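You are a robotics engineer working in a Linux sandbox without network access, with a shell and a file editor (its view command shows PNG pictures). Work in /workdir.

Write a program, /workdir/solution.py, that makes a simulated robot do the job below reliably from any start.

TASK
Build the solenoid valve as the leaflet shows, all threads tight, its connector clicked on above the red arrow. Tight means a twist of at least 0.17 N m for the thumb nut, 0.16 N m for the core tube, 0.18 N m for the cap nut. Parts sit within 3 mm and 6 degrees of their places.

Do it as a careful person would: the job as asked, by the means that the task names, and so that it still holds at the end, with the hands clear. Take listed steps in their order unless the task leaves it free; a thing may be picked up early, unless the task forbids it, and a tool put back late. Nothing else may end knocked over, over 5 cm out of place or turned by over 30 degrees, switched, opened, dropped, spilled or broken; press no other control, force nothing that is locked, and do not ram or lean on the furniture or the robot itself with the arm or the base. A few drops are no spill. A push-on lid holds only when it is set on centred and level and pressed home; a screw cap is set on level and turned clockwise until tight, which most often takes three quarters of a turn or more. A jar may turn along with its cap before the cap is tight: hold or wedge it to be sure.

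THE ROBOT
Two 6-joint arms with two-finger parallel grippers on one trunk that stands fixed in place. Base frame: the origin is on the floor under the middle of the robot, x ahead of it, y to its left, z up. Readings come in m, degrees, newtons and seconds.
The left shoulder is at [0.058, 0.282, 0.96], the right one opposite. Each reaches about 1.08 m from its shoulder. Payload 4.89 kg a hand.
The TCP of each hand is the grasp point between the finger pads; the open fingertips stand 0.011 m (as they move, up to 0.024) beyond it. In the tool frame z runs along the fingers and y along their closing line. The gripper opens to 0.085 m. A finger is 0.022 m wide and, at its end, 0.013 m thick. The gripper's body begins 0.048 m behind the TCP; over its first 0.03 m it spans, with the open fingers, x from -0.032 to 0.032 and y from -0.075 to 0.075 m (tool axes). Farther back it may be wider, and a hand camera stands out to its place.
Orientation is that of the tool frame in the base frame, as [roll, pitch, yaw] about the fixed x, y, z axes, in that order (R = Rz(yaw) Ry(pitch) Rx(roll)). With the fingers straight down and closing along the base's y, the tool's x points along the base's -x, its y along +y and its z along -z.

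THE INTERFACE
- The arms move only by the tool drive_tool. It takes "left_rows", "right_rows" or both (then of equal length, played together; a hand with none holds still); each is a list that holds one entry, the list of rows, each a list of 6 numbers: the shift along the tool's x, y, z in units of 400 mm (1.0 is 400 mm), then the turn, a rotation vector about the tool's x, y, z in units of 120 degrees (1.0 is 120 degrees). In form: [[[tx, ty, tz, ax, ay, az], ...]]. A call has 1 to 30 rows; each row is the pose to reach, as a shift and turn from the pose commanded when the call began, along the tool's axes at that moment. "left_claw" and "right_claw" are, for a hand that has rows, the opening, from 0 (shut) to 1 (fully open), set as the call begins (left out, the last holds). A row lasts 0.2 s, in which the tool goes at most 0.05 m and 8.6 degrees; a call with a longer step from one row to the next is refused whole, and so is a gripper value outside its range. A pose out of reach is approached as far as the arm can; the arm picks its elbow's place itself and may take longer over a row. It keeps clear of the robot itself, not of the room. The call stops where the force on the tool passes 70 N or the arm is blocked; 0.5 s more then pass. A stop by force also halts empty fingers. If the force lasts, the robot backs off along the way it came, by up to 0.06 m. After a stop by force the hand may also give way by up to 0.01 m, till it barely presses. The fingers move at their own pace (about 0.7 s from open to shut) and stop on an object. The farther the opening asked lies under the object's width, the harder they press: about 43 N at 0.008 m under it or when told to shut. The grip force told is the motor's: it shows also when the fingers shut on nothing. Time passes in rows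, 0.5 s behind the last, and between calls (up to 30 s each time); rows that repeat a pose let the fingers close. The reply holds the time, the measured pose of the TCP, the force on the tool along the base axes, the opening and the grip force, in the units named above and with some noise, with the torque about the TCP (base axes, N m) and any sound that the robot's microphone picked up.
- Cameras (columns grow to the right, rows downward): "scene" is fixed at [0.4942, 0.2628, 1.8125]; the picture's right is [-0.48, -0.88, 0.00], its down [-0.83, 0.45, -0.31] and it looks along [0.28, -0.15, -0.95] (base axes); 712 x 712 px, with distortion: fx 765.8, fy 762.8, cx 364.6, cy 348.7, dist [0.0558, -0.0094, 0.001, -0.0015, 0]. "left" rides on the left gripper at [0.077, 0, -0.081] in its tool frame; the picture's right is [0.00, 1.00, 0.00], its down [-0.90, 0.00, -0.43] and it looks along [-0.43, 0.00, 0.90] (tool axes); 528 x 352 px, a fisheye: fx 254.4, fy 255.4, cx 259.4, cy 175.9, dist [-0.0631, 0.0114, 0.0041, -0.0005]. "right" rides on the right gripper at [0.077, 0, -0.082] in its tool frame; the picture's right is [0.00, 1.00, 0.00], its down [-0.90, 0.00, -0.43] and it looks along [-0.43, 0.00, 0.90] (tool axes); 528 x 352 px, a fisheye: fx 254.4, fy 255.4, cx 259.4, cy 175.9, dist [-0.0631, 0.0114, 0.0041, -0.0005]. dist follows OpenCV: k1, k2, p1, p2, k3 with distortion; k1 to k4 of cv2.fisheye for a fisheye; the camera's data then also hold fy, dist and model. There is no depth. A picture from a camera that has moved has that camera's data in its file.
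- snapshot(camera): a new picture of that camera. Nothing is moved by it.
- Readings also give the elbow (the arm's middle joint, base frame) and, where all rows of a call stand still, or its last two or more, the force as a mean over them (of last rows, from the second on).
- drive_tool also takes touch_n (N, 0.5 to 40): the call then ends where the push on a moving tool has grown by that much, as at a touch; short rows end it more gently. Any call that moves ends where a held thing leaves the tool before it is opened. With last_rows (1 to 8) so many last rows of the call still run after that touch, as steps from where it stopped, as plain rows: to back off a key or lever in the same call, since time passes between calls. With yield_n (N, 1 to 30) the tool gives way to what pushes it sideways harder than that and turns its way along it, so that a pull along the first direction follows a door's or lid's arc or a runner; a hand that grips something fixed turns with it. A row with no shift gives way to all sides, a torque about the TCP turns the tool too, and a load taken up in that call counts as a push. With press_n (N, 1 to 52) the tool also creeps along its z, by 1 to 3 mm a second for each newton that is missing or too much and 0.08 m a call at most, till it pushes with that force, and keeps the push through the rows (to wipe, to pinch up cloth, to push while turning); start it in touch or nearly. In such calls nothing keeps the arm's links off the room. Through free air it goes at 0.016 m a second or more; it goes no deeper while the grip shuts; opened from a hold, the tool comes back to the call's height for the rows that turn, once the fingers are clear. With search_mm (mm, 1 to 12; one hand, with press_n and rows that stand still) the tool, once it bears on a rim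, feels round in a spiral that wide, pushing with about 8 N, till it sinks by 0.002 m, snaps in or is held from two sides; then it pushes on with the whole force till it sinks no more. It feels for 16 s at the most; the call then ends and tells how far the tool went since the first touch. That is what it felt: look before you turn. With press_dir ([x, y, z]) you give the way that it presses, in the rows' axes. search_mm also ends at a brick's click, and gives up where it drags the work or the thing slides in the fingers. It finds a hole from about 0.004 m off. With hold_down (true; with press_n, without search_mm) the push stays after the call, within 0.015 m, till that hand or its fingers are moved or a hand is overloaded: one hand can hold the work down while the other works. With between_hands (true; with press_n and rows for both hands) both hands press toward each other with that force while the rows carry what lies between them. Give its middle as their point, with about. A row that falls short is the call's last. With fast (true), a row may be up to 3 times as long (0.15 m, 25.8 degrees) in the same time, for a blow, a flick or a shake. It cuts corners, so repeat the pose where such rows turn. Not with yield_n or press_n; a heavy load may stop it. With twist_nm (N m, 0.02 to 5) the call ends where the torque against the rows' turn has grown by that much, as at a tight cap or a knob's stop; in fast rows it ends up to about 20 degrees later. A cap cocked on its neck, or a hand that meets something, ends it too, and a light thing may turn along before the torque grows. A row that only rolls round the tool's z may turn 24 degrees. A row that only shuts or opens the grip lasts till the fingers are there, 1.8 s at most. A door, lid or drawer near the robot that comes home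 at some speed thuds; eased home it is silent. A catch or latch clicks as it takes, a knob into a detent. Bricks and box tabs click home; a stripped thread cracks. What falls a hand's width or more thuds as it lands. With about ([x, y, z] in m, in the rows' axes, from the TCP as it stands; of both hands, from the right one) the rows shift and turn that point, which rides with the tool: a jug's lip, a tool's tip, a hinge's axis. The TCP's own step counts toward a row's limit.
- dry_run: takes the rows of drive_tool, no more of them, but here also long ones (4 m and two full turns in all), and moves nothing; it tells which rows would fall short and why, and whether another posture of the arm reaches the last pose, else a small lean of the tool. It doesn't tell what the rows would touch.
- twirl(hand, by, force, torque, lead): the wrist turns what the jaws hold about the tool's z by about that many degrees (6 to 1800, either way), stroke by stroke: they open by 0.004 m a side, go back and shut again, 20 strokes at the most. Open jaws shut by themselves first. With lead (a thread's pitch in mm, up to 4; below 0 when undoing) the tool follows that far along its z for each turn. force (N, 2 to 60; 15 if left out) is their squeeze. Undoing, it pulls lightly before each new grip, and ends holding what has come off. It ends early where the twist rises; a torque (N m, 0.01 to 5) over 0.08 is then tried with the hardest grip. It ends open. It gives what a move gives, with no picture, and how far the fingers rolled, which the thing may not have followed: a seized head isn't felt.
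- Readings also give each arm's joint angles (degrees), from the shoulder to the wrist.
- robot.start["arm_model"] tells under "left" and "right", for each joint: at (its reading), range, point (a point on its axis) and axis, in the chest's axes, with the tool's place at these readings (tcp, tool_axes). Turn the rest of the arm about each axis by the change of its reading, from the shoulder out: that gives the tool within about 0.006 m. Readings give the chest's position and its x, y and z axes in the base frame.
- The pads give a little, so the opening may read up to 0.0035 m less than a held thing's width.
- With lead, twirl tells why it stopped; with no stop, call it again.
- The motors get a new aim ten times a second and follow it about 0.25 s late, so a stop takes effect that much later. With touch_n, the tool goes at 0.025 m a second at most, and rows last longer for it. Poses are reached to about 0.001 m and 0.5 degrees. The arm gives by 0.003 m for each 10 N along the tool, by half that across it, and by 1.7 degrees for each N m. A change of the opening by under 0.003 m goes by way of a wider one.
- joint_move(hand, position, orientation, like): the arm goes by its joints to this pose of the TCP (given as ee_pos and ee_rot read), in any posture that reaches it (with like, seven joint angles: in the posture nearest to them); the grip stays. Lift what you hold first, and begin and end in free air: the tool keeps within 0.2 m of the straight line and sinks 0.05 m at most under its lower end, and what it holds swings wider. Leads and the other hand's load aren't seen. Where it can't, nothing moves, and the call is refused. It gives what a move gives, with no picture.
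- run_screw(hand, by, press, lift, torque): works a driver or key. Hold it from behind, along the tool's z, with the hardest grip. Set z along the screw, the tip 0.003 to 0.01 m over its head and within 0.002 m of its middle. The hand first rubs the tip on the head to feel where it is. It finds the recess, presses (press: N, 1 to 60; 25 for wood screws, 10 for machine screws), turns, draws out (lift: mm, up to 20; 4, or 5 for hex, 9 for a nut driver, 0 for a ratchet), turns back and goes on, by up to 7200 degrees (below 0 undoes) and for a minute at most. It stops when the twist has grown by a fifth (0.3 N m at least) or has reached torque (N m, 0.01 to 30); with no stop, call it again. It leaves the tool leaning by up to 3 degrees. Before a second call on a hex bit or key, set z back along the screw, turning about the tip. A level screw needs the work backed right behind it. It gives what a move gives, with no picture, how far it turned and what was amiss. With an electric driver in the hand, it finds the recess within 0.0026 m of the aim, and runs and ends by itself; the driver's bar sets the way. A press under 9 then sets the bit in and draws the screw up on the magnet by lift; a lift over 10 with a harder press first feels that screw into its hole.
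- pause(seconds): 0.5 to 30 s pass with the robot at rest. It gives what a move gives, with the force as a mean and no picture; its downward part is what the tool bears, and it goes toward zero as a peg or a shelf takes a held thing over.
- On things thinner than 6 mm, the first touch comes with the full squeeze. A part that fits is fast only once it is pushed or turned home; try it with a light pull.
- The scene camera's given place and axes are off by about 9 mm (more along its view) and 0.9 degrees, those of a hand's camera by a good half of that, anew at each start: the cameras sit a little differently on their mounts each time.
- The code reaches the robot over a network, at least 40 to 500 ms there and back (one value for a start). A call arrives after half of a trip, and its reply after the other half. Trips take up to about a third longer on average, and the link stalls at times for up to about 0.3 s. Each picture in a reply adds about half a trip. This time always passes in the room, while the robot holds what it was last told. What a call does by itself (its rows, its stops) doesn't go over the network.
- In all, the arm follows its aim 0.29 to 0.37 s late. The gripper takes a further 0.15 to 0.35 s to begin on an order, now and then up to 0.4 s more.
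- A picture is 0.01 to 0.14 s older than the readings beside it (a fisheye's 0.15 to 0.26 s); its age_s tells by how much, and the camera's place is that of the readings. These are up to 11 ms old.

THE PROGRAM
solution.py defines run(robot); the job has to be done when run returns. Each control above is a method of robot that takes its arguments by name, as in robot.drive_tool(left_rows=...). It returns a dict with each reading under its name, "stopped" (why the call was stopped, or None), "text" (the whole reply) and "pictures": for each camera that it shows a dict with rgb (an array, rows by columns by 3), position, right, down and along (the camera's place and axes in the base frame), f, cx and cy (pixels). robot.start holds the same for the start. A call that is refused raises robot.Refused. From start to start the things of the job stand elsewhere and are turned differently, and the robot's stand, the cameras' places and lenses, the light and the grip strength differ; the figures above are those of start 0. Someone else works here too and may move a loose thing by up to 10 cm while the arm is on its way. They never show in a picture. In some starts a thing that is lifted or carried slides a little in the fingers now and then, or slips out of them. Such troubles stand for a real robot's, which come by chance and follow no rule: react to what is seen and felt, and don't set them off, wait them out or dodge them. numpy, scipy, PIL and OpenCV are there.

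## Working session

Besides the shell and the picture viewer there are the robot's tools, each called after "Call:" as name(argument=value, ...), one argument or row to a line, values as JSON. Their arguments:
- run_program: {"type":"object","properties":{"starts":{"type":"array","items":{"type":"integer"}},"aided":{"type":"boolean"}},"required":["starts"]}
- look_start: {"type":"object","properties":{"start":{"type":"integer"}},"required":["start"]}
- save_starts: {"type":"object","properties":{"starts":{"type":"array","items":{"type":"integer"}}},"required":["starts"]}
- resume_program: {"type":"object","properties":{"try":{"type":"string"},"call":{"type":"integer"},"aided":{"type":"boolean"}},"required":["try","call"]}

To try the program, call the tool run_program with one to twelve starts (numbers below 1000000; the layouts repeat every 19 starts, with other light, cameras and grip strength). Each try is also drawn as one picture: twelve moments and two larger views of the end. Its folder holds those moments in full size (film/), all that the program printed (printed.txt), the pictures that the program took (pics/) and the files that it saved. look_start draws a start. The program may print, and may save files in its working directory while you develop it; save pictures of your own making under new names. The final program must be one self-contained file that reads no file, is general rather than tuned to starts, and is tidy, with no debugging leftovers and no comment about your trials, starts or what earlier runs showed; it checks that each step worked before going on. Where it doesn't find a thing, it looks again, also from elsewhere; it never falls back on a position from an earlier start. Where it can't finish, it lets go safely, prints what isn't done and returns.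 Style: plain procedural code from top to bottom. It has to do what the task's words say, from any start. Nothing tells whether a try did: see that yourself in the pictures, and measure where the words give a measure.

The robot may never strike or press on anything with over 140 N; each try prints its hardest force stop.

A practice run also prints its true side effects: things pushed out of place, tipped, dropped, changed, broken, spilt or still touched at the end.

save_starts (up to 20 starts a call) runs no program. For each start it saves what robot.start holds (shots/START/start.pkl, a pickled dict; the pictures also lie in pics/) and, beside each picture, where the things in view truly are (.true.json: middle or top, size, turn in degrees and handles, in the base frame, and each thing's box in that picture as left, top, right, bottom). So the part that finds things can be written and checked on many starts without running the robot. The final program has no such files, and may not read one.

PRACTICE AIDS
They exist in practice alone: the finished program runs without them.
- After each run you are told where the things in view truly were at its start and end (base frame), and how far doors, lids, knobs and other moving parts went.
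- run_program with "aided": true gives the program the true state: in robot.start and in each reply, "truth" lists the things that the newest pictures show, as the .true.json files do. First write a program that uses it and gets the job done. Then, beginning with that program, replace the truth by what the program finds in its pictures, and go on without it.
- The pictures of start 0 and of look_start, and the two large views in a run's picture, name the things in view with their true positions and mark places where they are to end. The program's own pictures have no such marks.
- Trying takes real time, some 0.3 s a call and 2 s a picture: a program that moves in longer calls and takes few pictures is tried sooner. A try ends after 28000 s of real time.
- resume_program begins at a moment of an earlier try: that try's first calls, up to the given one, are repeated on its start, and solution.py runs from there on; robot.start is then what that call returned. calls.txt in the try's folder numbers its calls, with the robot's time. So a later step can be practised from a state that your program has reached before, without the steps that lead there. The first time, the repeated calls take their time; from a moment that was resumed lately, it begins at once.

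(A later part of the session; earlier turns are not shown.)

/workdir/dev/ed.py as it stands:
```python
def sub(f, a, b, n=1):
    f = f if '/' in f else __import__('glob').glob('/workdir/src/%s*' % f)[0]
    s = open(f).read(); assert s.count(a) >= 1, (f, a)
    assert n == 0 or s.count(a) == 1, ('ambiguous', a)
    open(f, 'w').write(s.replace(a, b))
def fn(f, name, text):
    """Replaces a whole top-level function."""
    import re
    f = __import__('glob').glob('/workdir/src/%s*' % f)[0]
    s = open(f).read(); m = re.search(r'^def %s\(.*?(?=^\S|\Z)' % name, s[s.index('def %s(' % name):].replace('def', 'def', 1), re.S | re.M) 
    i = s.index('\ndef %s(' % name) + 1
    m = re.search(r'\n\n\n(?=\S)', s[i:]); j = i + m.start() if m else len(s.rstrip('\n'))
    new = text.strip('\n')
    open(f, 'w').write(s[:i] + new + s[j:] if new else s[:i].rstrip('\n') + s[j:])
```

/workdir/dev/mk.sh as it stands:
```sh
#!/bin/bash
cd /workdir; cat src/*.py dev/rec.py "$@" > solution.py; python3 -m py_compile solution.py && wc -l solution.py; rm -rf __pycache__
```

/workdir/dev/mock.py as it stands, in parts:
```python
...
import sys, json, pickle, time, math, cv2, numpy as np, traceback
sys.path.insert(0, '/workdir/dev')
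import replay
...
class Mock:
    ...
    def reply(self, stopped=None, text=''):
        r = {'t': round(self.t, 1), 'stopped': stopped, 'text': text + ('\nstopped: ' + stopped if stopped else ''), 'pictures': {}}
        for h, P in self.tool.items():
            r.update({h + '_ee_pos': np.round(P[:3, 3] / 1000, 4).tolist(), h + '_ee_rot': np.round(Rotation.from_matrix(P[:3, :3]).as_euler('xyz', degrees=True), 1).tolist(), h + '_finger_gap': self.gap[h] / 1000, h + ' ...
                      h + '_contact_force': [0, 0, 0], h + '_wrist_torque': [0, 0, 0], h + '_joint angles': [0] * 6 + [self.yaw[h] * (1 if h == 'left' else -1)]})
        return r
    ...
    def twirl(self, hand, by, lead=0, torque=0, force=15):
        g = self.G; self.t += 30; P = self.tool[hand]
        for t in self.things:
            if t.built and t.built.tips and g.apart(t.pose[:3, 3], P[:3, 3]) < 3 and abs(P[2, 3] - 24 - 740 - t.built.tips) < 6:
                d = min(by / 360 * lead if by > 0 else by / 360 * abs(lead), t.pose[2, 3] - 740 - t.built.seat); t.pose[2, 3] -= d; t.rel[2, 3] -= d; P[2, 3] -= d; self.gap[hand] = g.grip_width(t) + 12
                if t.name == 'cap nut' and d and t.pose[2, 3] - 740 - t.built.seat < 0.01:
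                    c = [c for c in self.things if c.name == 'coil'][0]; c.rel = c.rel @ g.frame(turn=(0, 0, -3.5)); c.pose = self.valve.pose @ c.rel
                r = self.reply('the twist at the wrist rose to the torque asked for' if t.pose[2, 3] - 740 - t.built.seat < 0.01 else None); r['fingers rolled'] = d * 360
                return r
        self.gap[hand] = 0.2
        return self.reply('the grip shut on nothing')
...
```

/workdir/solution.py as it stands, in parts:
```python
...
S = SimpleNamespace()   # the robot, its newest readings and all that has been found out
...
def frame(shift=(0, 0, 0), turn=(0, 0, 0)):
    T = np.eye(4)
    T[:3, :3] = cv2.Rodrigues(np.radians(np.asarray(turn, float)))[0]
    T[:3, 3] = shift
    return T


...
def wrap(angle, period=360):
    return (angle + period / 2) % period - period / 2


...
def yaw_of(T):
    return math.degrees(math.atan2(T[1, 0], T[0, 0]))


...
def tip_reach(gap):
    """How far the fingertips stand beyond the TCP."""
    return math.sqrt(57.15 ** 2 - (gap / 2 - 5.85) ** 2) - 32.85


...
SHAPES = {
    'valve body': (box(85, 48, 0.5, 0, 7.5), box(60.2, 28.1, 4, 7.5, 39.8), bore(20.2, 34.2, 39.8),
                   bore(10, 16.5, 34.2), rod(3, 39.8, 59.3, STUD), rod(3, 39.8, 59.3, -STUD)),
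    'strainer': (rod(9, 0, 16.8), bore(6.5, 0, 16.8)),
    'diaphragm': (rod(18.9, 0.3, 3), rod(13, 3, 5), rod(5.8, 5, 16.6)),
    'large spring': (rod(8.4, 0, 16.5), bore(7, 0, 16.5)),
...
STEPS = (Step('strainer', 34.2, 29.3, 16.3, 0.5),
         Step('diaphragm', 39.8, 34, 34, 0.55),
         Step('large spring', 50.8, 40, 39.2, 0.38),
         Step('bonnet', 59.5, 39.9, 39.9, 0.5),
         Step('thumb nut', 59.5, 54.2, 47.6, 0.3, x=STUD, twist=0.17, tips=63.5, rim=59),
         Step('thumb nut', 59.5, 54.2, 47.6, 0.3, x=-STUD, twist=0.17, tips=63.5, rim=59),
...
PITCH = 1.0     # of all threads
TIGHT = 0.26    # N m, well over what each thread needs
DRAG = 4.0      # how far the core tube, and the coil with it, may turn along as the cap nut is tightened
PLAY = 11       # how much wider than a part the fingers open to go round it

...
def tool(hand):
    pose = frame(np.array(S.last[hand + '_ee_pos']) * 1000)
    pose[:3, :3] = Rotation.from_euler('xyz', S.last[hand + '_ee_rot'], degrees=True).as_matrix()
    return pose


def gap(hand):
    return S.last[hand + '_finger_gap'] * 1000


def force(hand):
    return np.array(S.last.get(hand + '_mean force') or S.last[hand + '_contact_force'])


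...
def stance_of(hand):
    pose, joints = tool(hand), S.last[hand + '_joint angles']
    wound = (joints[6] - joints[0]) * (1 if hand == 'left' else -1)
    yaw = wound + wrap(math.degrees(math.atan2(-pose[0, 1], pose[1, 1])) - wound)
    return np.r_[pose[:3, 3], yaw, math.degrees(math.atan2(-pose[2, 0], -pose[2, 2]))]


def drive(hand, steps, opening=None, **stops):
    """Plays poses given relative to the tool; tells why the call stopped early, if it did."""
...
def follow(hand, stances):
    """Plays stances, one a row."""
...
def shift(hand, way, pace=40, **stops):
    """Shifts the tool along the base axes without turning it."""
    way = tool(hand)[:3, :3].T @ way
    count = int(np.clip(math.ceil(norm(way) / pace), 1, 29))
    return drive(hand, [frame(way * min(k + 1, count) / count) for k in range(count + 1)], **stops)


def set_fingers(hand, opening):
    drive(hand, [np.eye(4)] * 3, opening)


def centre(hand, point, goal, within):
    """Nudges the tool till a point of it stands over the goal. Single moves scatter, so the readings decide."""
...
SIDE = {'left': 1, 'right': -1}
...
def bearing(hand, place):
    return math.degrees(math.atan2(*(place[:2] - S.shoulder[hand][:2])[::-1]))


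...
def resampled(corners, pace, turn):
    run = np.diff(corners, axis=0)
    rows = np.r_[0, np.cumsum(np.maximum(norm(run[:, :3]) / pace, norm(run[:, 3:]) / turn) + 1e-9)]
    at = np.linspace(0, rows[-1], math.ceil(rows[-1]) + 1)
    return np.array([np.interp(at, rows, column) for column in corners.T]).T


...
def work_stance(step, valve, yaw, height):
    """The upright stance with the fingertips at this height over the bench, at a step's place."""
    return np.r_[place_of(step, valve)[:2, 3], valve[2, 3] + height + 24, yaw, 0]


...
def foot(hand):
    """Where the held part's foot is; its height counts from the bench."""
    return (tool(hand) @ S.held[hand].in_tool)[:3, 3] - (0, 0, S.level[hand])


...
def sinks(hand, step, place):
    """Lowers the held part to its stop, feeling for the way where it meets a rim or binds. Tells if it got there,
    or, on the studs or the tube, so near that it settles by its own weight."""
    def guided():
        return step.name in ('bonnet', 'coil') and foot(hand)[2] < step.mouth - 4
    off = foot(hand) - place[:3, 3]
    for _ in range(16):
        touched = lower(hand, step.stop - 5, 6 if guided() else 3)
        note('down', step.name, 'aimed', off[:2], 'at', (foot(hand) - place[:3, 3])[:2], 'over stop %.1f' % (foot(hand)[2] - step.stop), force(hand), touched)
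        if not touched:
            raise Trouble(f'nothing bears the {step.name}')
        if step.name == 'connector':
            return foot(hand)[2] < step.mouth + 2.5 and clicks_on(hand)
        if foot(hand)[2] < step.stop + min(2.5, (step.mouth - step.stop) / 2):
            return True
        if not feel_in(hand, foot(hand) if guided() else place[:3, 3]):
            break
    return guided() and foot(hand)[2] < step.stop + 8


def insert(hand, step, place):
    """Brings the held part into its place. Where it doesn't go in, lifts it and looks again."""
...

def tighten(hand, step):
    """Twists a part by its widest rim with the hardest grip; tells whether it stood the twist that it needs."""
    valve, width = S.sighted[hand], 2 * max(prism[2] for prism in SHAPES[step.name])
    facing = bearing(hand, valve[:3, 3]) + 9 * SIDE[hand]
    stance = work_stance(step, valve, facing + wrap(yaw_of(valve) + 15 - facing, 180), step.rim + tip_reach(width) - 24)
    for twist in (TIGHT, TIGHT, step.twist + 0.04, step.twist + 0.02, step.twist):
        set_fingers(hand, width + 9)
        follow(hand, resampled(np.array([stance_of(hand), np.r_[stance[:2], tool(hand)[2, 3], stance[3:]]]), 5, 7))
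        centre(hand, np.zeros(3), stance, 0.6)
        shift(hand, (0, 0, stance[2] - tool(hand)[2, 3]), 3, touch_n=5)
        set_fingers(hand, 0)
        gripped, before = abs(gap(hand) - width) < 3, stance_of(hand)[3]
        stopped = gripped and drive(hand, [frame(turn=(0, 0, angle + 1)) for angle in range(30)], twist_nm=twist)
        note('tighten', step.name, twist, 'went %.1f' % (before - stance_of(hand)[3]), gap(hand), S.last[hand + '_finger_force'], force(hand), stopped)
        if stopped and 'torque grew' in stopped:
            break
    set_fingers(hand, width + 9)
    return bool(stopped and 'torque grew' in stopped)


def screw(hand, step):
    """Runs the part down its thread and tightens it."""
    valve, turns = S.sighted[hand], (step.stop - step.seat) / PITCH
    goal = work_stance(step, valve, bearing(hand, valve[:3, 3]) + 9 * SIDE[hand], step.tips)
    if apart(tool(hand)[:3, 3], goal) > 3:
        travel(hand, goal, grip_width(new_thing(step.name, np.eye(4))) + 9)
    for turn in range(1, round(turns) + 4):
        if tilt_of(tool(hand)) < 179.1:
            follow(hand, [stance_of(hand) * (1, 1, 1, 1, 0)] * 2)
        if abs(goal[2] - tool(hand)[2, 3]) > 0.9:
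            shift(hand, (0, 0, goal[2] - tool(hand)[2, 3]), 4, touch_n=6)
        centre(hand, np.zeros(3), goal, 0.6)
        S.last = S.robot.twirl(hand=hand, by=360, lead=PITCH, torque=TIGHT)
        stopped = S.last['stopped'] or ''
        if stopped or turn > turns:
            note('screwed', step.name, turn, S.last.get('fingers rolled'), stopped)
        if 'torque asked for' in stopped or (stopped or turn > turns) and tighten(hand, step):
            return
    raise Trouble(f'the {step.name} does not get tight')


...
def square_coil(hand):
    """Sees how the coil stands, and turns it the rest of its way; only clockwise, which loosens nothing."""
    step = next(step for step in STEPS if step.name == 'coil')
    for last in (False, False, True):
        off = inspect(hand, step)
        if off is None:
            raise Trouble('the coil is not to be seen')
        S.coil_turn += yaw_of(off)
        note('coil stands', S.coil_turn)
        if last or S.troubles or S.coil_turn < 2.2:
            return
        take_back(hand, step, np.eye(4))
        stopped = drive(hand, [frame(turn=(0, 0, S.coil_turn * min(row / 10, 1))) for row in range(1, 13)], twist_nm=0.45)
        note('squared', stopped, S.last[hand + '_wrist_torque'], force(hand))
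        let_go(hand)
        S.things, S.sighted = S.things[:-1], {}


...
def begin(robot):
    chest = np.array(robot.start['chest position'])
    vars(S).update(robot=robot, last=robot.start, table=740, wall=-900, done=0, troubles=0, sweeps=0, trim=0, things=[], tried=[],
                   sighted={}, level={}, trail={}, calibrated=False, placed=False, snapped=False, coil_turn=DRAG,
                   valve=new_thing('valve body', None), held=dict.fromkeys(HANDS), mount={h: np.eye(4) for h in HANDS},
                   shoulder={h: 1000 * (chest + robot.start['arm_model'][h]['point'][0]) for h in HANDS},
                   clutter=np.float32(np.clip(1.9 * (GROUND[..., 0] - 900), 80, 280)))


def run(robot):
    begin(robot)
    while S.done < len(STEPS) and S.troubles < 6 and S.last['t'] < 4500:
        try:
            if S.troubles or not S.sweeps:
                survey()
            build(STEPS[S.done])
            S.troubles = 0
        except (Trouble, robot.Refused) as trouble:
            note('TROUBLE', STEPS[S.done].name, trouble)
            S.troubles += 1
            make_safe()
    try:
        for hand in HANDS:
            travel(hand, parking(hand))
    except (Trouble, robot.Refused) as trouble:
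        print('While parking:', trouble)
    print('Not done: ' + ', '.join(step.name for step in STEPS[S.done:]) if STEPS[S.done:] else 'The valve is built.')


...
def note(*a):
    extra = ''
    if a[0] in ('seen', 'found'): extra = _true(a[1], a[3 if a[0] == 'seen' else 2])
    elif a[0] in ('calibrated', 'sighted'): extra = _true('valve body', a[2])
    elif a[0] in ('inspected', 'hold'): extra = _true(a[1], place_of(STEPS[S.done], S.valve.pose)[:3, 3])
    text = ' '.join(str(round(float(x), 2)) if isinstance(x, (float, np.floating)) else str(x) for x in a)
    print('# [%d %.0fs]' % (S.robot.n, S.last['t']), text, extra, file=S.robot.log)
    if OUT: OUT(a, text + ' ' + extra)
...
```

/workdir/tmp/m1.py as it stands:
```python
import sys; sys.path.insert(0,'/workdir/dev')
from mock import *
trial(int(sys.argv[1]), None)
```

```bash
cd /workdir; cat > tmp/e40.py <<'E'
import sys; sys.path.insert(0,'/workdir/dev')
from ed import *
sub('a', """TIGHT = 0.26    # N m, well over what each thread needs
DRAG = 4.0      # how far the core tube, and the coil with it, may turn along as the cap nut is tightened
""", """SNUG = 0.26     # N m, the twist at which a part has been run down its thread
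FIRM = 0.34     # N m, the twist at which a thread is at its end
""")
fn('f', 'tighten', '''
def tighten(hand, step):
    """Twists a part by its widest rim with the hardest grip, step by step, and gives the greatest twist that the wrist
    has felt. A weak grip slips before the part is firm, but gains a little with each stroke. The steps are short on
    the tube's hexagon, where the fingers have leverage enough to strain the thread."""
    valve, width = S.sighted[hand], 2 * max(prism[2] for prism in SHAPES[step.name])
    facing = bearing(hand, valve[:3, 3]) + 9 * SIDE[hand]
    stance = work_stance(step, valve, facing + wrap(yaw_of(valve) - facing, 180) + 42, step.rim + tip_reach(width) - 24)
    felt, pace = 0, 2 if step.name == 'core tube' else 7
    set_fingers(hand, width + 9)
    for _ in range(3):
        follow(hand, resampled(np.array([stance_of(hand), np.r_[stance[:2], tool(hand)[2, 3], stance[3:]]]), 5, 7))
        centre(hand, np.zeros(3), stance, 0.6)
        shift(hand, (0, 0, stance[2] - tool(hand)[2, 3]), 3, touch_n=5)
        set_fingers(hand, 0)
        for _ in range(84 // pace):
            if felt > FIRM or abs(gap(hand) - width) > 3:
                break
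            drive(hand, [frame(turn=(0, 0, pace))])
            felt = max(felt, S.last[hand + '_wrist_torque'][2])
        note('tighten', step.name, felt, gap(hand), S.last[hand + '_finger_force'], force(hand))
        set_fingers(hand, width + 9)
        if felt > FIRM:
            break
    return felt
''')
sub('f', """        S.last = S.robot.twirl(hand=hand, by=360, lead=PITCH, torque=TIGHT)
        stopped = S.last['stopped'] or ''
        if stopped or turn > turns:
            note('screwed', step.name, turn, S.last.get('fingers rolled'), stopped)
        if 'torque asked for' in stopped or (stopped or turn > turns) and tighten(hand, step):
            return
""", """        S.last = S.robot.twirl(hand=hand, by=360, lead=PITCH, torque=SNUG)
        note('screwed', step.name, turn, S.last.get('fingers rolled'), S.last['stopped'])
        felt = tighten(hand, step) if S.last['stopped'] or turn > turns else 0
        if felt > step.twist + 0.02:
            print(f'The {step.name} is tight: {felt:.2f} N m.')
            S.sighted = {}
            return
""")
sub('f', """    off = foot(hand) - place[:3, 3]
    for _ in range(16):""", """    for _ in range(16):""")
sub('f', "'aimed', off[:2], ", "")
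sub('f', "        stopped = drive(hand, [frame(turn=(0, 0, S.coil_turn", "        drive(hand, [frame(turn=(0, 0, S.coil_turn")
sub('f', "note('squared', stopped, ", "note('squared', S.last['stopped'], ")
sub('f', "S.coil_turn < 2.2", "S.coil_turn < 2.5")
sub('f', '"""Sees how the coil stands, and turns it the rest of its way; only clockwise, which loosens nothing."""',
    '"""Sees how the coil stands. If the cap nut has taken it and the tube back a little, turns it home again."""')
sub('f', "coil_turn=DRAG", "coil_turn=0")
sub('f', """            note('TROUBLE', STEPS[S.done].name, trouble)
""", """            note('TROUBLE', STEPS[S.done].name, trouble)
            print(f'Mishap at the {STEPS[S.done].name}: {trouble}.')
""")
s=open('/workdir/dev/mock.py').read()
s=s.replace("h + '_wrist_torque': [0, 0, 0]","h + '_wrist_torque': [0, 0, 0.3 if self.held[h] else 0]").replace("g.frame(turn=(0, 0, -3.5))","g.frame(turn=(0, 0, 0.5))")
open('/workdir/dev/mock.py','w').write(s)
E
python3 tmp/e40.py; grep -n "TIGHT\|DRAG" src/*.py; cat > dev/final.py <<'E'
"""Joins src/*.py without the note(...) statements into solution.py."""
import ast, glob
text = ''.join(open(f).read() for f in sorted(glob.glob('/workdir/src/*.py')))
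drop = set()
for node in ast.walk(ast.parse(text)):
    if isinstance(node, ast.Expr) and isinstance(node.value, ast.Call) and getattr(node.value.func, 'id', '') == 'note':
        drop |= set(range(node.lineno, node.end_lineno + 1))
text = ''.join(l for i, l in enumerate(text.splitlines(True), 1) if i not in drop)
tree = ast.parse(text)
for f in ast.walk(tree):
    if isinstance(f, ast.FunctionDef):
        st = {n.id for n in ast.walk(f) if isinstance(n, ast.Name) and isinstance(n.ctx, ast.Store)} | {a.arg for a in f.args.args}
        ld = {n.id for n in ast.walk(f) if isinstance(n, ast.Name) and isinstance(n.ctx, ast.Load)}
        if st - ld - {'_'}: print('unused in', f.name, st - ld - {'_'})
names = [n.id for n in ast.walk(tree) if isinstance(n, ast.Name) and isinstance(n.ctx, ast.Load)]
for n in tree.body:
    for x in ([n.name] if isinstance(n, (ast.FunctionDef, ast.ClassDef)) else [t.id for t in n.targets] if isinstance(n, ast.Assign) else [(a.asname or a.name) for a in n.names] if isinstance(n, (ast.Import, ast.ImportFrom)) else []):
        if x not in names and x != 'run': print('never used', x)
assert 'note' not in names
open('/workdir/solution.py', 'w').write(text)
print(len(text.splitlines()), 'lines; longest', max(map(len, text.splitlines())), '; over 120:', sum(len(l) > 120 for l in text.splitlines()))
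E
python3 dev/final.py; dev/mk.sh; (time OMP_NUM_THREADS=1 timeout 500 python3 tmp/m1.py 3) 2>&1 | grep -E "tight|MOCK|Mishap|built|Not done|Error|real|coil stands|File" | cut -c1-160 | tail -30
```

```text
1658 lines; longest 134 ; over 120: 20
1749 solution.py
The thumb nut is tight: 0.30 N m.
Mishap at the thumb nut: the thumb nut does not sit in its place.
  [317] tighten thumb nut 0.3 23.99 0 [0 0 0] 
  [333] tighten thumb nut 0.3 24.0 0 [0 0 0] 
  [349] tighten thumb nut 0.3 24.0 0 [0 0 0] 
The thumb nut is tight: 0.30 N m.
Mishap at the thumb nut: the thumb nut does not sit in its place.
  [439] tighten thumb nut 0.3 23.99 0 [0 0 0] 
  [455] tighten thumb nut 0.3 23.99 0 [0 0 0] 
  [471] tighten thumb nut 0.3 24.0 0 [0 0 0] 
The thumb nut is tight: 0.30 N m.
Mishap at the thumb nut: the thumb nut does not sit in its place.
  [562] tighten thumb nut 0.3 24.0 0 [0 0 0] 
  [578] tighten thumb nut 0.3 23.98 0 [0 0 0] 
  [595] tighten thumb nut 0.3 23.99 0 [0 0 0] 
The thumb nut is tight: 0.30 N m.
Mishap at the thumb nut: the thumb nut does not sit in its place.
  [685] tighten thumb nut 0.3 24.0 0 [0 0 0] 
  [701] tighten thumb nut 0.3 23.99 0 [0 0 0] 
  [717] tighten thumb nut 0.3 23.98 0 [0 0 0] 
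The thumb nut is tight: 0.30 N m.
Mishap at the thumb nut: the thumb nut does not sit in its place.
  [807] tighten thumb nut 0.3 24.0 0 [0 0 0] 
  [823] tighten thumb nut 0.3 24.0 0 [0 0 0] 
  [839] tighten thumb nut 0.3 23.99 0 [0 0 0] 
The thumb nut is tight: 0.30 N m.
Mishap at the thumb nut: the thumb nut does not sit in its place.
Not done: thumb nut, thumb nut, plunger, small spring, core tube, coil, coil ring, cap nut, connector
layout 3 built 5 calls 857 t 2558 cpu 332
real	5m32.758s
```

```bash
cd /workdir && python3 dev/final.py && wc -l solution.py && python3 -c "import ast;ast.parse(open('solution.py').read())" && cat src/f_build.py
```

```text
1658 lines; longest 134 ; over 120: 20
1658 solution.py


# ---------------------------------------------------------------- building

def place_of(step, valve):
    turn = S.coil_turn if step.name in ('coil', 'connector') else 0
    return valve @ frame(turn=(0, 0, turn)) @ frame((step.x, step.y, step.seat))


def work_stance(step, valve, yaw, height):
    """The upright stance with the fingertips at this height over the bench, at a step's place."""
    return np.r_[place_of(step, valve)[:2, 3], valve[2, 3] + height + 24, yaw, 0]


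def builders(step, valve, spare=3):
    """The arms that reach a step's place with the fingers straight down."""
    height = max(step.mouth, 60, 136 * (step.mouth > 110 or step.y != 0)) + slack(step.name) + 2 + GRIPS[step.name][1]
    return [hand for hand in HANDS if reaches(hand, work_stance(step, valve, 0, height), spare)]


def bring_valve_in_reach():
    """Drags the valve the least way that brings all its places into the reach of an arm."""
    for _ in range(8):
        valve, maps = S.valve, terrain([S.valve])
        if all(builders(step, valve.pose) for step in STEPS[S.done:]):
            return
        moves = sorted(((far, way, turn) for far in range(16, 130, 6) for way in range(110, 251, 10)
                        for turn in range(-24, 25, 8)), key=lambda move: move[0] + abs(move[2]) / 2 + 40 * (move[0] > 45))
        grips = [(hand, grip_at(valve, yaw, lean)[0]) for lean in (0, -15, 15, -30, 28)
                 for hand in HANDS for yaw in grip_yaws(valve)]
        grips = [(hand, stance) for hand, stance in grips
                 if reaches(hand, stance + (0, 0, 50, 0, 0), 3) and room(hand, stance, 70, maps)]
        for far, way, turn in moves:
            place = valve.pose[:3, 3]
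            change = [frame(place + share * far * heading(way), (0, 0, share * turn)) @ frame(-place)
                      for share in (0.25, 0.5, 0.75, 1)]
            if all(builders(step, change[-1] @ valve.pose, 9) for step in STEPS[S.done:]) and \
                    not any(maps[4][cells(apply(c @ valve.pose, cloud(shape_of(valve), 4)))].any() for c in change):
                drags = [(hand, stance, np.r_[apply(change[-1], stance[:3]), stance[3] + turn, stance[4]])
                         for hand, stance in grips]
                drags = [drag for drag in drags if room(drag[0], drag[2], 70, maps)]
                if drags:
                    break
        else:
            raise Trouble('no way to bring the valve into reach')
        hand, stance, goal = drags[0]
        note('drag', hand, far, way, turn, stance)
        sight_valve(hand)
        valve.width = grip_width(valve)
        take(hand, valve, stance)
        follow(hand, resampled(np.array([stance_of(hand), goal]), 3, 1.5))
        let_go(hand)
        S.sighted = {}
        sight_valve(hand)
    raise Trouble('the valve does not come into reach')


def plan_build(part, step, hands, at_part, at_valve):
    """A hand, a grip and a yaw at the valve that take an upright part straight to its place; or None."""
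    offers, square, part.width = [], not is_round(SHAPES[part.name][0]), grip_width(part)
    for hand in hands if tilt_of(part.pose) < 15 else ():
        valve = S.sighted.get(hand, S.valve.pose)
        facing = bearing(hand, valve[:3, 3]) + 9 * SIDE[hand]
        fits = lru_cache(None)(lambda yaw: room(hand, work_stance(step, valve, yaw, step.stop + GRIPS[part.name][1]),
                                                part.width + 14, at_valve))
        grip = grip_at(part, grip_yaws(part)[0], 0)[0]
        for yaw in grip_yaws(part):
            stance = np.r_[grip[:3], yaw, 0]
            space = reaches(hand, stance + (0, 0, 50, 0, 0), 3) and \
                room(hand, stance, part.width + PLAY, at_part)
            turn = yaw_of(valve) - yaw_of(part.pose)
            ends = yaw + turn + np.arange(-720, 721, 180 if part.name == 'bonnet' else 360) if square else \
                round(facing, -1) + np.arange(-60, 61, 30)
            for end in ends if space else ():
                if abs(end - facing) < 160 and fits(end):
                    effort = abs(yaw - stance_of(hand)[3]) / 150 + abs(end - yaw) / 200 + abs(end - facing) / 300
                    reach = max(apart(stance, S.shoulder[hand]), apart(valve[:3, 3], S.shoulder[hand]))
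                    offers.append((math.log(min(space, 12) * min(fits(end), 12)) - effort - reach / 200, hand, stance, end))
    return max(offers, key=lambda offer: offer[0])[1:] if offers else None


def plan_move(part, step, near_hand):
    """The next move with a part: hand, grip, and either the yaw at the valve or a stance to set it down at first.
    A part that stays lying is to lie across the arm, for so it can be stood up."""
    hands = builders(step, S.valve.pose)
    for trim, grips in ((0, proper_grips), (6, proper_grips), (6, makeshift_grips)):
        S.trim = trim
        maps = terrain([part]), terrain([part, S.valve])
        plan = near_hand in hands and plan_build(part, step, [near_hand], *maps) or plan_build(part, step, hands, *maps)
        if plan:
            return *plan, None
        for hand, stance, goal in restagings(part, grips(part), hands, maps[0]):
            landed = new_thing(part.name, landing(part.name, tool_at(goal) @ part.in_tool))
            across = abs(landed.pose[:3, 2] @ heading(bearing(hand, goal))) < 0.7
            if across if tilt_of(landed.pose) > 15 else plan_build(landed, step, hands, *maps):
                return hand, stance, None, goal
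    raise Trouble(f'no way to take hold of the {part.name}')


def fetch(step):
    """Takes the step's part, first standing it up or moving it nearer if need be. Gives the hand and its yaw to be."""
    if not any(thing.name == step.name and (thing.sure or not S.troubles) for thing in S.things):
        search(step.name)
    parts = [thing for thing in S.things if thing.name == step.name]
    if not parts:
        raise Trouble(f'the {step.name} has not been seen')
    part, examined = sorted(parts, key=lambda p: apart(p.pose[:3, 3], S.valve.pose[:3, 3]))[S.troubles // 2 % len(parts)], None
    earlier, S.tried = S.tried, S.tried + [(part.name, middle_of(part))]
    for _ in range(14):
        hand, stance, yaw, goal = plan_move(part, step, examined)
        note('plan', part.name, 'build' if goal is None else 'restage', hand, stance, yaw, goal)
        if goal is None:
            sight_valve(hand)
        if examined != hand:
            examine(hand, part, stance)
            examined = hand
            continue
        take(hand, part, stance)
        S.tried = earlier
        if goal is None:
            return hand, yaw
        set_down(hand, goal)
        examined = None
    raise Trouble(f'the {step.name} can not be brought to the valve')


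def foot(hand):
    """Where the held part's foot is; its height counts from the bench."""
    return (tool(hand) @ S.held[hand].in_tool)[:3, 3] - (0, 0, S.level[hand])


def check_hold(hand, view):
    """Sees how the part sits in the fingers now. A slide shows against the picture taken when it was gripped."""
    part = S.held[hand]
    shape, (before, in_tool) = SHAPES[part.name], part.as_gripped
    points = cloud(shape, 0.7 + shape[0][2] / 40)
    points = apply(in_tool, points[~hidden(shape, points, apply(inv(before.tool @ in_tool), camera(before)[:3, 3]))])
    uv, shown = in_sight(before, apply(before.tool, points))
    then, slides, alike = sample(before.field, uv[None])[0], np.arange(0, slack(part.name), 0.4), []
    for slid in slides:
        uv, still = in_sight(view, apply(view.tool, points + (0, 0, slid)))
        a, b = then[shown & still].ravel(), sample(view.field, uv[None])[0][shown & still].ravel()
        alike.append(a @ b / (norm(a) * norm(b) + 1e-6))
    slid = slides[np.argmax(alike)] if max(alike) > max(alike[0] + 0.08, 0.35) else 0
    in_tool = frame((0, 0, slid)) @ in_tool
    seen = inv(view.tool) @ fit([view], shape, view.tool @ in_tool, (0.4, 0.4, 1, 0, 0, 0 if is_round(shape[0]) else 3),
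                                (2.5, 1.5, 1, 0.7))
    note('hold', part.name, 'slid %.1f alike %.2f %.2f' % (slid, alike[0], max(alike)), 'fit', seen[:3, 3] - in_tool[:3, 3],
         'yaw %.1f' % yaw_of(inv(in_tool) @ seen))
    seen[[0, 2], 3] = in_tool[[0, 2], 3]
    part.in_tool = seen


def check_valve(hand, view):
    """Makes sure that the valve still stands where it was sighted."""
    part, shape = S.held[hand], shape_of(S.valve)
    cover = [(SHAPES[part.name], tool(hand) @ part.in_tool)]
    pose = fit([view], shape, S.sighted[hand], (2, 2, 0, 0, 0, 2), (3, 2, 1, 0.7), cover)
    moved = inv(S.sighted[hand]) @ pose
    note('valve', moved[:2, 3], 'yaw %.2f' % yaw_of(moved), 'sup %.2f' % support([view], shape, pose, cover))
    if support([view], shape, pose, cover) < 0.25 or norm(moved[:2, 3]) > 2.5 or abs(yaw_of(moved)) > 2:
        raise Trouble('the valve is not where it was')


def aim(hand, place, within):
    """Brings the held part over its place, turned as it has to be."""
    part = S.held[hand]
    for _ in range(0 if is_round(SHAPES[part.name][0]) else 3):
        turn = wrap(yaw_of(place) - yaw_of(tool(hand) @ part.in_tool), 180)
        if abs(turn) > 0.3:
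            drive(hand, [frame(turn=(0, 0, -turn * share)) for share in (0.5, 1, 1)])
    centre(hand, part.in_tool[:3, 3], place[:3, 3], within)


def lower(hand, height, touch=3):
    """Lowers the held part's foot gently to a height; tells whether it touched on the way."""
    touched = shift(hand, (0, 0, height - foot(hand)[2]), 1.3, touch_n=touch)
    check_grip(hand)
    return bool(touched)


def feel_in(hand, middle):
    """Rubs the held part lightly over ever farther points round a middle, giving way where it is pushed aside.
    Tells whether it sank."""
    top = foot(hand)[2]
    for k in range(12):
        way, push = (middle + 0.5 * math.sqrt(k) * heading(137.5 * k) - foot(hand))[:2], force(hand)[:2]
        way = np.r_[way / 4 + push / 6 if norm(push) > 2.2 else way, 0] @ tool(hand)[:3, :3]
        drive(hand, [frame(way * share) for share in (0.33, 0.67, 1, 1)], press_n=3)
        check_grip(hand)
        if foot(hand)[2] < top - 1.5:
            note('felt in', k, (foot(hand) - middle)[:2], foot(hand)[2] - top, force(hand))
            return True
    return False


def clicks_on(hand):
    """Presses the held connector, at need feeling round for the plug; tells whether it was heard to go home."""
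    for feeling in ({}, {'search_mm': 2.5}):
        drive(hand, [np.eye(4)] * 8, press_n=14, **feeling)
        note('pressed', feeling, foot(hand), force(hand), [l for l in S.last['text'].split('\n') if 'heard' in l], S.last['stopped'])
        check_grip(hand)
        if S.snapped:
            return True
    return False


def sinks(hand, step, place):
    """Lowers the held part to its stop, feeling for the way where it meets a rim or binds. Tells if it got there,
    or, on the studs or the tube, so near that it settles by its own weight."""
    def guided():
        return step.name in ('bonnet', 'coil') and foot(hand)[2] < step.mouth - 4
    for _ in range(16):
        touched = lower(hand, step.stop - 5, 6 if guided() else 3)
        note('down', step.name, 'at', (foot(hand) - place[:3, 3])[:2], 'over stop %.1f' % (foot(hand)[2] - step.stop), force(hand), touched)
        if not touched:
            raise Trouble(f'nothing bears the {step.name}')
        if step.name == 'connector':
            return foot(hand)[2] < step.mouth + 2.5 and clicks_on(hand)
        if foot(hand)[2] < step.stop + min(2.5, (step.mouth - step.stop) / 2):
            return True
        if not feel_in(hand, foot(hand) if guided() else place[:3, 3]):
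            break
    return guided() and foot(hand)[2] < step.stop + 8


def insert(hand, step, place):
    """Brings the held part into its place. Where it doesn't go in, lifts it and looks again."""
    for _ in range(3):
        view, S.snapped = look(hand), False
        check_hold(hand, view)
        check_valve(hand, view)
        aim(hand, place, 1.0)
        if not lower(hand, step.mouth + 3):
            aim(hand, place, 0.4)
        if sinks(hand, step, place):
            return
        shift(hand, (0, 0, step.mouth + slack(step.name) - foot(hand)[2]), 3)
        check_grip(hand)
    raise Trouble(f'the {step.name} does not go in')


def tighten(hand, step):
    """Twists a part by its widest rim with the hardest grip, step by step, and gives the greatest twist that the wrist
    has felt. A weak grip slips before the part is firm, but gains a little with each stroke. The steps are short on
    the tube's hexagon, where the fingers have leverage enough to strain the thread."""
    valve, width = S.sighted[hand], 2 * max(prism[2] for prism in SHAPES[step.name])
    facing = bearing(hand, valve[:3, 3]) + 9 * SIDE[hand]
    stance = work_stance(step, valve, facing + wrap(yaw_of(valve) - facing, 180) + 42, step.rim + tip_reach(width) - 24)
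    felt, pace = 0, 2 if step.name == 'core tube' else 7
    set_fingers(hand, width + 9)
    for _ in range(3):
        follow(hand, resampled(np.array([stance_of(hand), np.r_[stance[:2], tool(hand)[2, 3], stance[3:]]]), 5, 7))
        centre(hand, np.zeros(3), stance, 0.6)
        shift(hand, (0, 0, stance[2] - tool(hand)[2, 3]), 3, touch_n=5)
        set_fingers(hand, 0)
        for _ in range(84 // pace):
            if felt > FIRM or abs(gap(hand) - width) > 3:
                break
            drive(hand, [frame(turn=(0, 0, pace))])
            felt = max(felt, S.last[hand + '_wrist_torque'][2])
        note('tighten', step.name, felt, gap(hand), S.last[hand + '_finger_force'], force(hand))
        set_fingers(hand, width + 9)
        if felt > FIRM:
            break
    return felt


def screw(hand, step):
    """Runs the part down its thread and tightens it."""
    valve, turns = S.sighted[hand], (step.stop - step.seat) / PITCH
    goal = work_stance(step, valve, bearing(hand, valve[:3, 3]) + 9 * SIDE[hand], step.tips)
    if apart(tool(hand)[:3, 3], goal) > 3:
        travel(hand, goal, grip_width(new_thing(step.name, np.eye(4))) + 9)
    for turn in range(1, round(turns) + 4):
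        if tilt_of(tool(hand)) < 179.1:
            follow(hand, [stance_of(hand) * (1, 1, 1, 1, 0)] * 2)
        if abs(goal[2] - tool(hand)[2, 3]) > 0.9:
            shift(hand, (0, 0, goal[2] - tool(hand)[2, 3]), 4, touch_n=6)
        centre(hand, np.zeros(3), goal, 0.6)
        S.last = S.robot.twirl(hand=hand, by=360, lead=PITCH, torque=SNUG)
        note('screwed', step.name, turn, S.last.get('fingers rolled'), S.last['stopped'])
        felt = tighten(hand, step) if S.last['stopped'] or turn > turns else 0
        if felt > step.twist + 0.02:
            print(f'The {step.name} is tight: {felt:.2f} N m.')
            S.sighted = {}
            return
    raise Trouble(f'the {step.name} does not get tight')


def built(steps):
    """What these steps add to the valve body's shape."""
    return tuple((x + step.x, y + step.y, hx, hy, corner, z0 + step.seat, z1 + step.seat, sign) for step in steps
                 for x, y, hx, hy, corner, z0, z1, sign in SHAPES[step.name] if sign > 0 or z1 > 25)


def inspect(hand, step):
    """Looks for a step's part on the valve. Gives its pose against its place, or None if it doesn't show there."""
    valve = sight_valve(hand)
    shape, place = SHAPES[step.name], place_of(step, valve)
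    cover = [(SHAPES['valve body'] + built(other for other in STEPS[:S.done] if other is not step), valve)]
    facing = bearing(hand, place[:3, 3]) + 9 * SIDE[hand]
    yaws = facing + np.array([45, -45]) * np.sign(stance_of(hand)[3] - facing + 1e-6)
    views = [view_from(hand, work_stance(step, valve, yaw, step.stop + 20) + np.r_[25 * heading(yaw), 0, 0]) for yaw in yaws]
    give = (1, 1, 0.3, 0.5, 0.5, 0 if is_round(shape[0]) else 4)
    tries = [fit(views, shape, frame((0, 0, high)) @ place, give, (2, 1.5, 1, 0.7), cover)
             for high in (0, *range(4, round(max(18, step.mouth - step.seat)) + 1, 4))]
    scores = [support(views, shape, pose, cover) for pose in tries]
    best = int(np.argmax(np.array(scores) - 0.1 * (np.arange(len(tries)) > 0)))
    off = inv(place) @ tries[best]
    note('inspected', step.name, off[:3, 3], 'tilt %.1f yaw %.1f' % (tilt_of(off), yaw_of(off)), np.array(scores[:5]), scores[best])
    return off if scores[best] > step.shows * min(1, 1.12 - 0.12 * S.troubles) else None


def left_on_valve(hand, step):
    """After a mishap at the valve, a part that has gone from the bench may be at its place: its pose against that."""
    on_bench = sum(thing.name == step.name and thing.sure for thing in S.things)
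    if on_bench < [other.name for other in STEPS[S.done:]].count(step.name) and (S.placed or S.troubles > 2):
        S.valve.extra = built(STEPS[:S.done + 1])
        return inspect(hand, step)
    return None


def take_back(hand, step, off):
    """Takes hold again of a part that has stuck on its way in. Gives the hand and its yaw to be."""
    part = new_thing(step.name, place_of(step, S.sighted[hand]) @ off)
    plan = plan_build(part, step, [hand], *[terrain([S.valve])] * 2)
    if not plan:
        raise Trouble(f'no way to take hold of the {step.name}')
    S.things.append(part)
    take(hand, part, plan[1])
    return hand, plan[2]


def square_coil(hand):
    """Sees how the coil stands. If the cap nut has taken it and the tube back a little, turns it home again."""
    step = next(step for step in STEPS if step.name == 'coil')
    for last in (False, False, True):
        off = inspect(hand, step)
        if off is None:
            raise Trouble('the coil is not to be seen')
        S.coil_turn += yaw_of(off)
        note('coil stands', S.coil_turn)
        if last or S.troubles or S.coil_turn < 2.5:
            return
        take_back(hand, step, np.eye(4))
        drive(hand, [frame(turn=(0, 0, S.coil_turn * min(row / 10, 1))) for row in range(1, 13)], twist_nm=0.45)
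        note('squared', S.last['stopped'], S.last[hand + '_wrist_torque'], force(hand))
        let_go(hand)
        S.things, S.sighted = S.things[:-1], {}


def build(step):
    """Does one step of the leaflet, and sees that it worked."""
    bring_valve_in_reach()
    hand = min(builders(step, S.valve.pose), key=lambda h: apart(S.shoulder[h], S.valve.pose[:3, 3]) - 200 * (h in S.sighted))
    off = left_on_valve(hand, step)
    if off is None or off[2, 3] > 3.5 + (step.stop - step.seat) * (step.twist > 0):
        S.valve.extra = built(STEPS[:S.done])
        if step.name == 'connector':
            square_coil(hand)
        hand, yaw = fetch(step) if off is None else take_back(hand, step, off)
        S.held[hand].as_gripped, S.placed = (look(hand), S.held[hand].in_tool), False
        travel(hand, work_stance(step, S.sighted[hand], yaw, step.mouth + 10 + GRIPS[step.name][1]))
        S.placed = True
        insert(hand, step, place_of(step, S.sighted[hand]))
        S.things = [thing for thing in S.things if thing is not S.held[hand]]
        S.valve.extra = built(STEPS[:S.done + 1])
        let_go(hand)
    if step.twist:
        screw(hand, step)
    off = inspect(hand, step)
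    if off is None or off[2, 3] > 3.5:
        raise Trouble(f'the {step.name} does not sit in its place')
    S.done, S.placed = S.done + 1, False


def make_safe():
    """Sets down what a hand still holds, and takes both hands up."""
    for hand in HANDS:
        part = S.held[hand]
        try:
            if part and gap(hand) < part.width - 3:
                S.held[hand] = None
            elif part and part is not S.valve:
                shift(hand, (0, 0, 12), 4)
                stance = stance_of(hand)
                goal = next(set_down_stances(hand, part, *stance[3:], free_spots(part, [hand]), terrain([part])), None)
                if goal is not None:
                    set_down(hand, goal)
                    S.placed = False
        except Trouble as trouble:
            print('While setting down:', trouble)
        if S.held[hand]:
            let_go(hand)
        goal = min(tool(hand)[2, 3] + 70, S.table + 175)
        for _ in range(2):
            if tool(hand)[2, 3] < goal - 5:
                shift(hand, (0, 0, goal - tool(hand)[2, 3]), 15)


def begin(robot):
    chest = np.array(robot.start['chest position'])
    vars(S).update(robot=robot, last=robot.start, table=740, wall=-900, done=0, troubles=0, sweeps=0, trim=0, things=[], tried=[],
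                   sighted={}, level={}, trail={}, calibrated=False, placed=False, snapped=False, coil_turn=0,
                   valve=new_thing('valve body', None), held=dict.fromkeys(HANDS), mount={h: np.eye(4) for h in HANDS},
                   shoulder={h: 1000 * (chest + robot.start['arm_model'][h]['point'][0]) for h in HANDS},
                   clutter=np.float32(np.clip(1.9 * (GROUND[..., 0] - 900), 80, 280)))


def run(robot):
    begin(robot)
    while S.done < len(STEPS) and S.troubles < 6 and S.last['t'] < 4500:
        try:
            if S.troubles or not S.sweeps:
                survey()
            build(STEPS[S.done])
            S.troubles = 0
        except (Trouble, robot.Refused) as trouble:
            note('TROUBLE', STEPS[S.done].name, trouble)
            print(f'Mishap at the {STEPS[S.done].name}: {trouble}.')
            S.troubles += 1
            make_safe()
    try:
        for hand in HANDS:
            travel(hand, parking(hand))
    except (Trouble, robot.Refused) as trouble:
        print('While parking:', trouble)
    print('Not done: ' + ', '.join(step.name for step in STEPS[S.done:]) if STEPS[S.done:] else 'The valve is built.')
```

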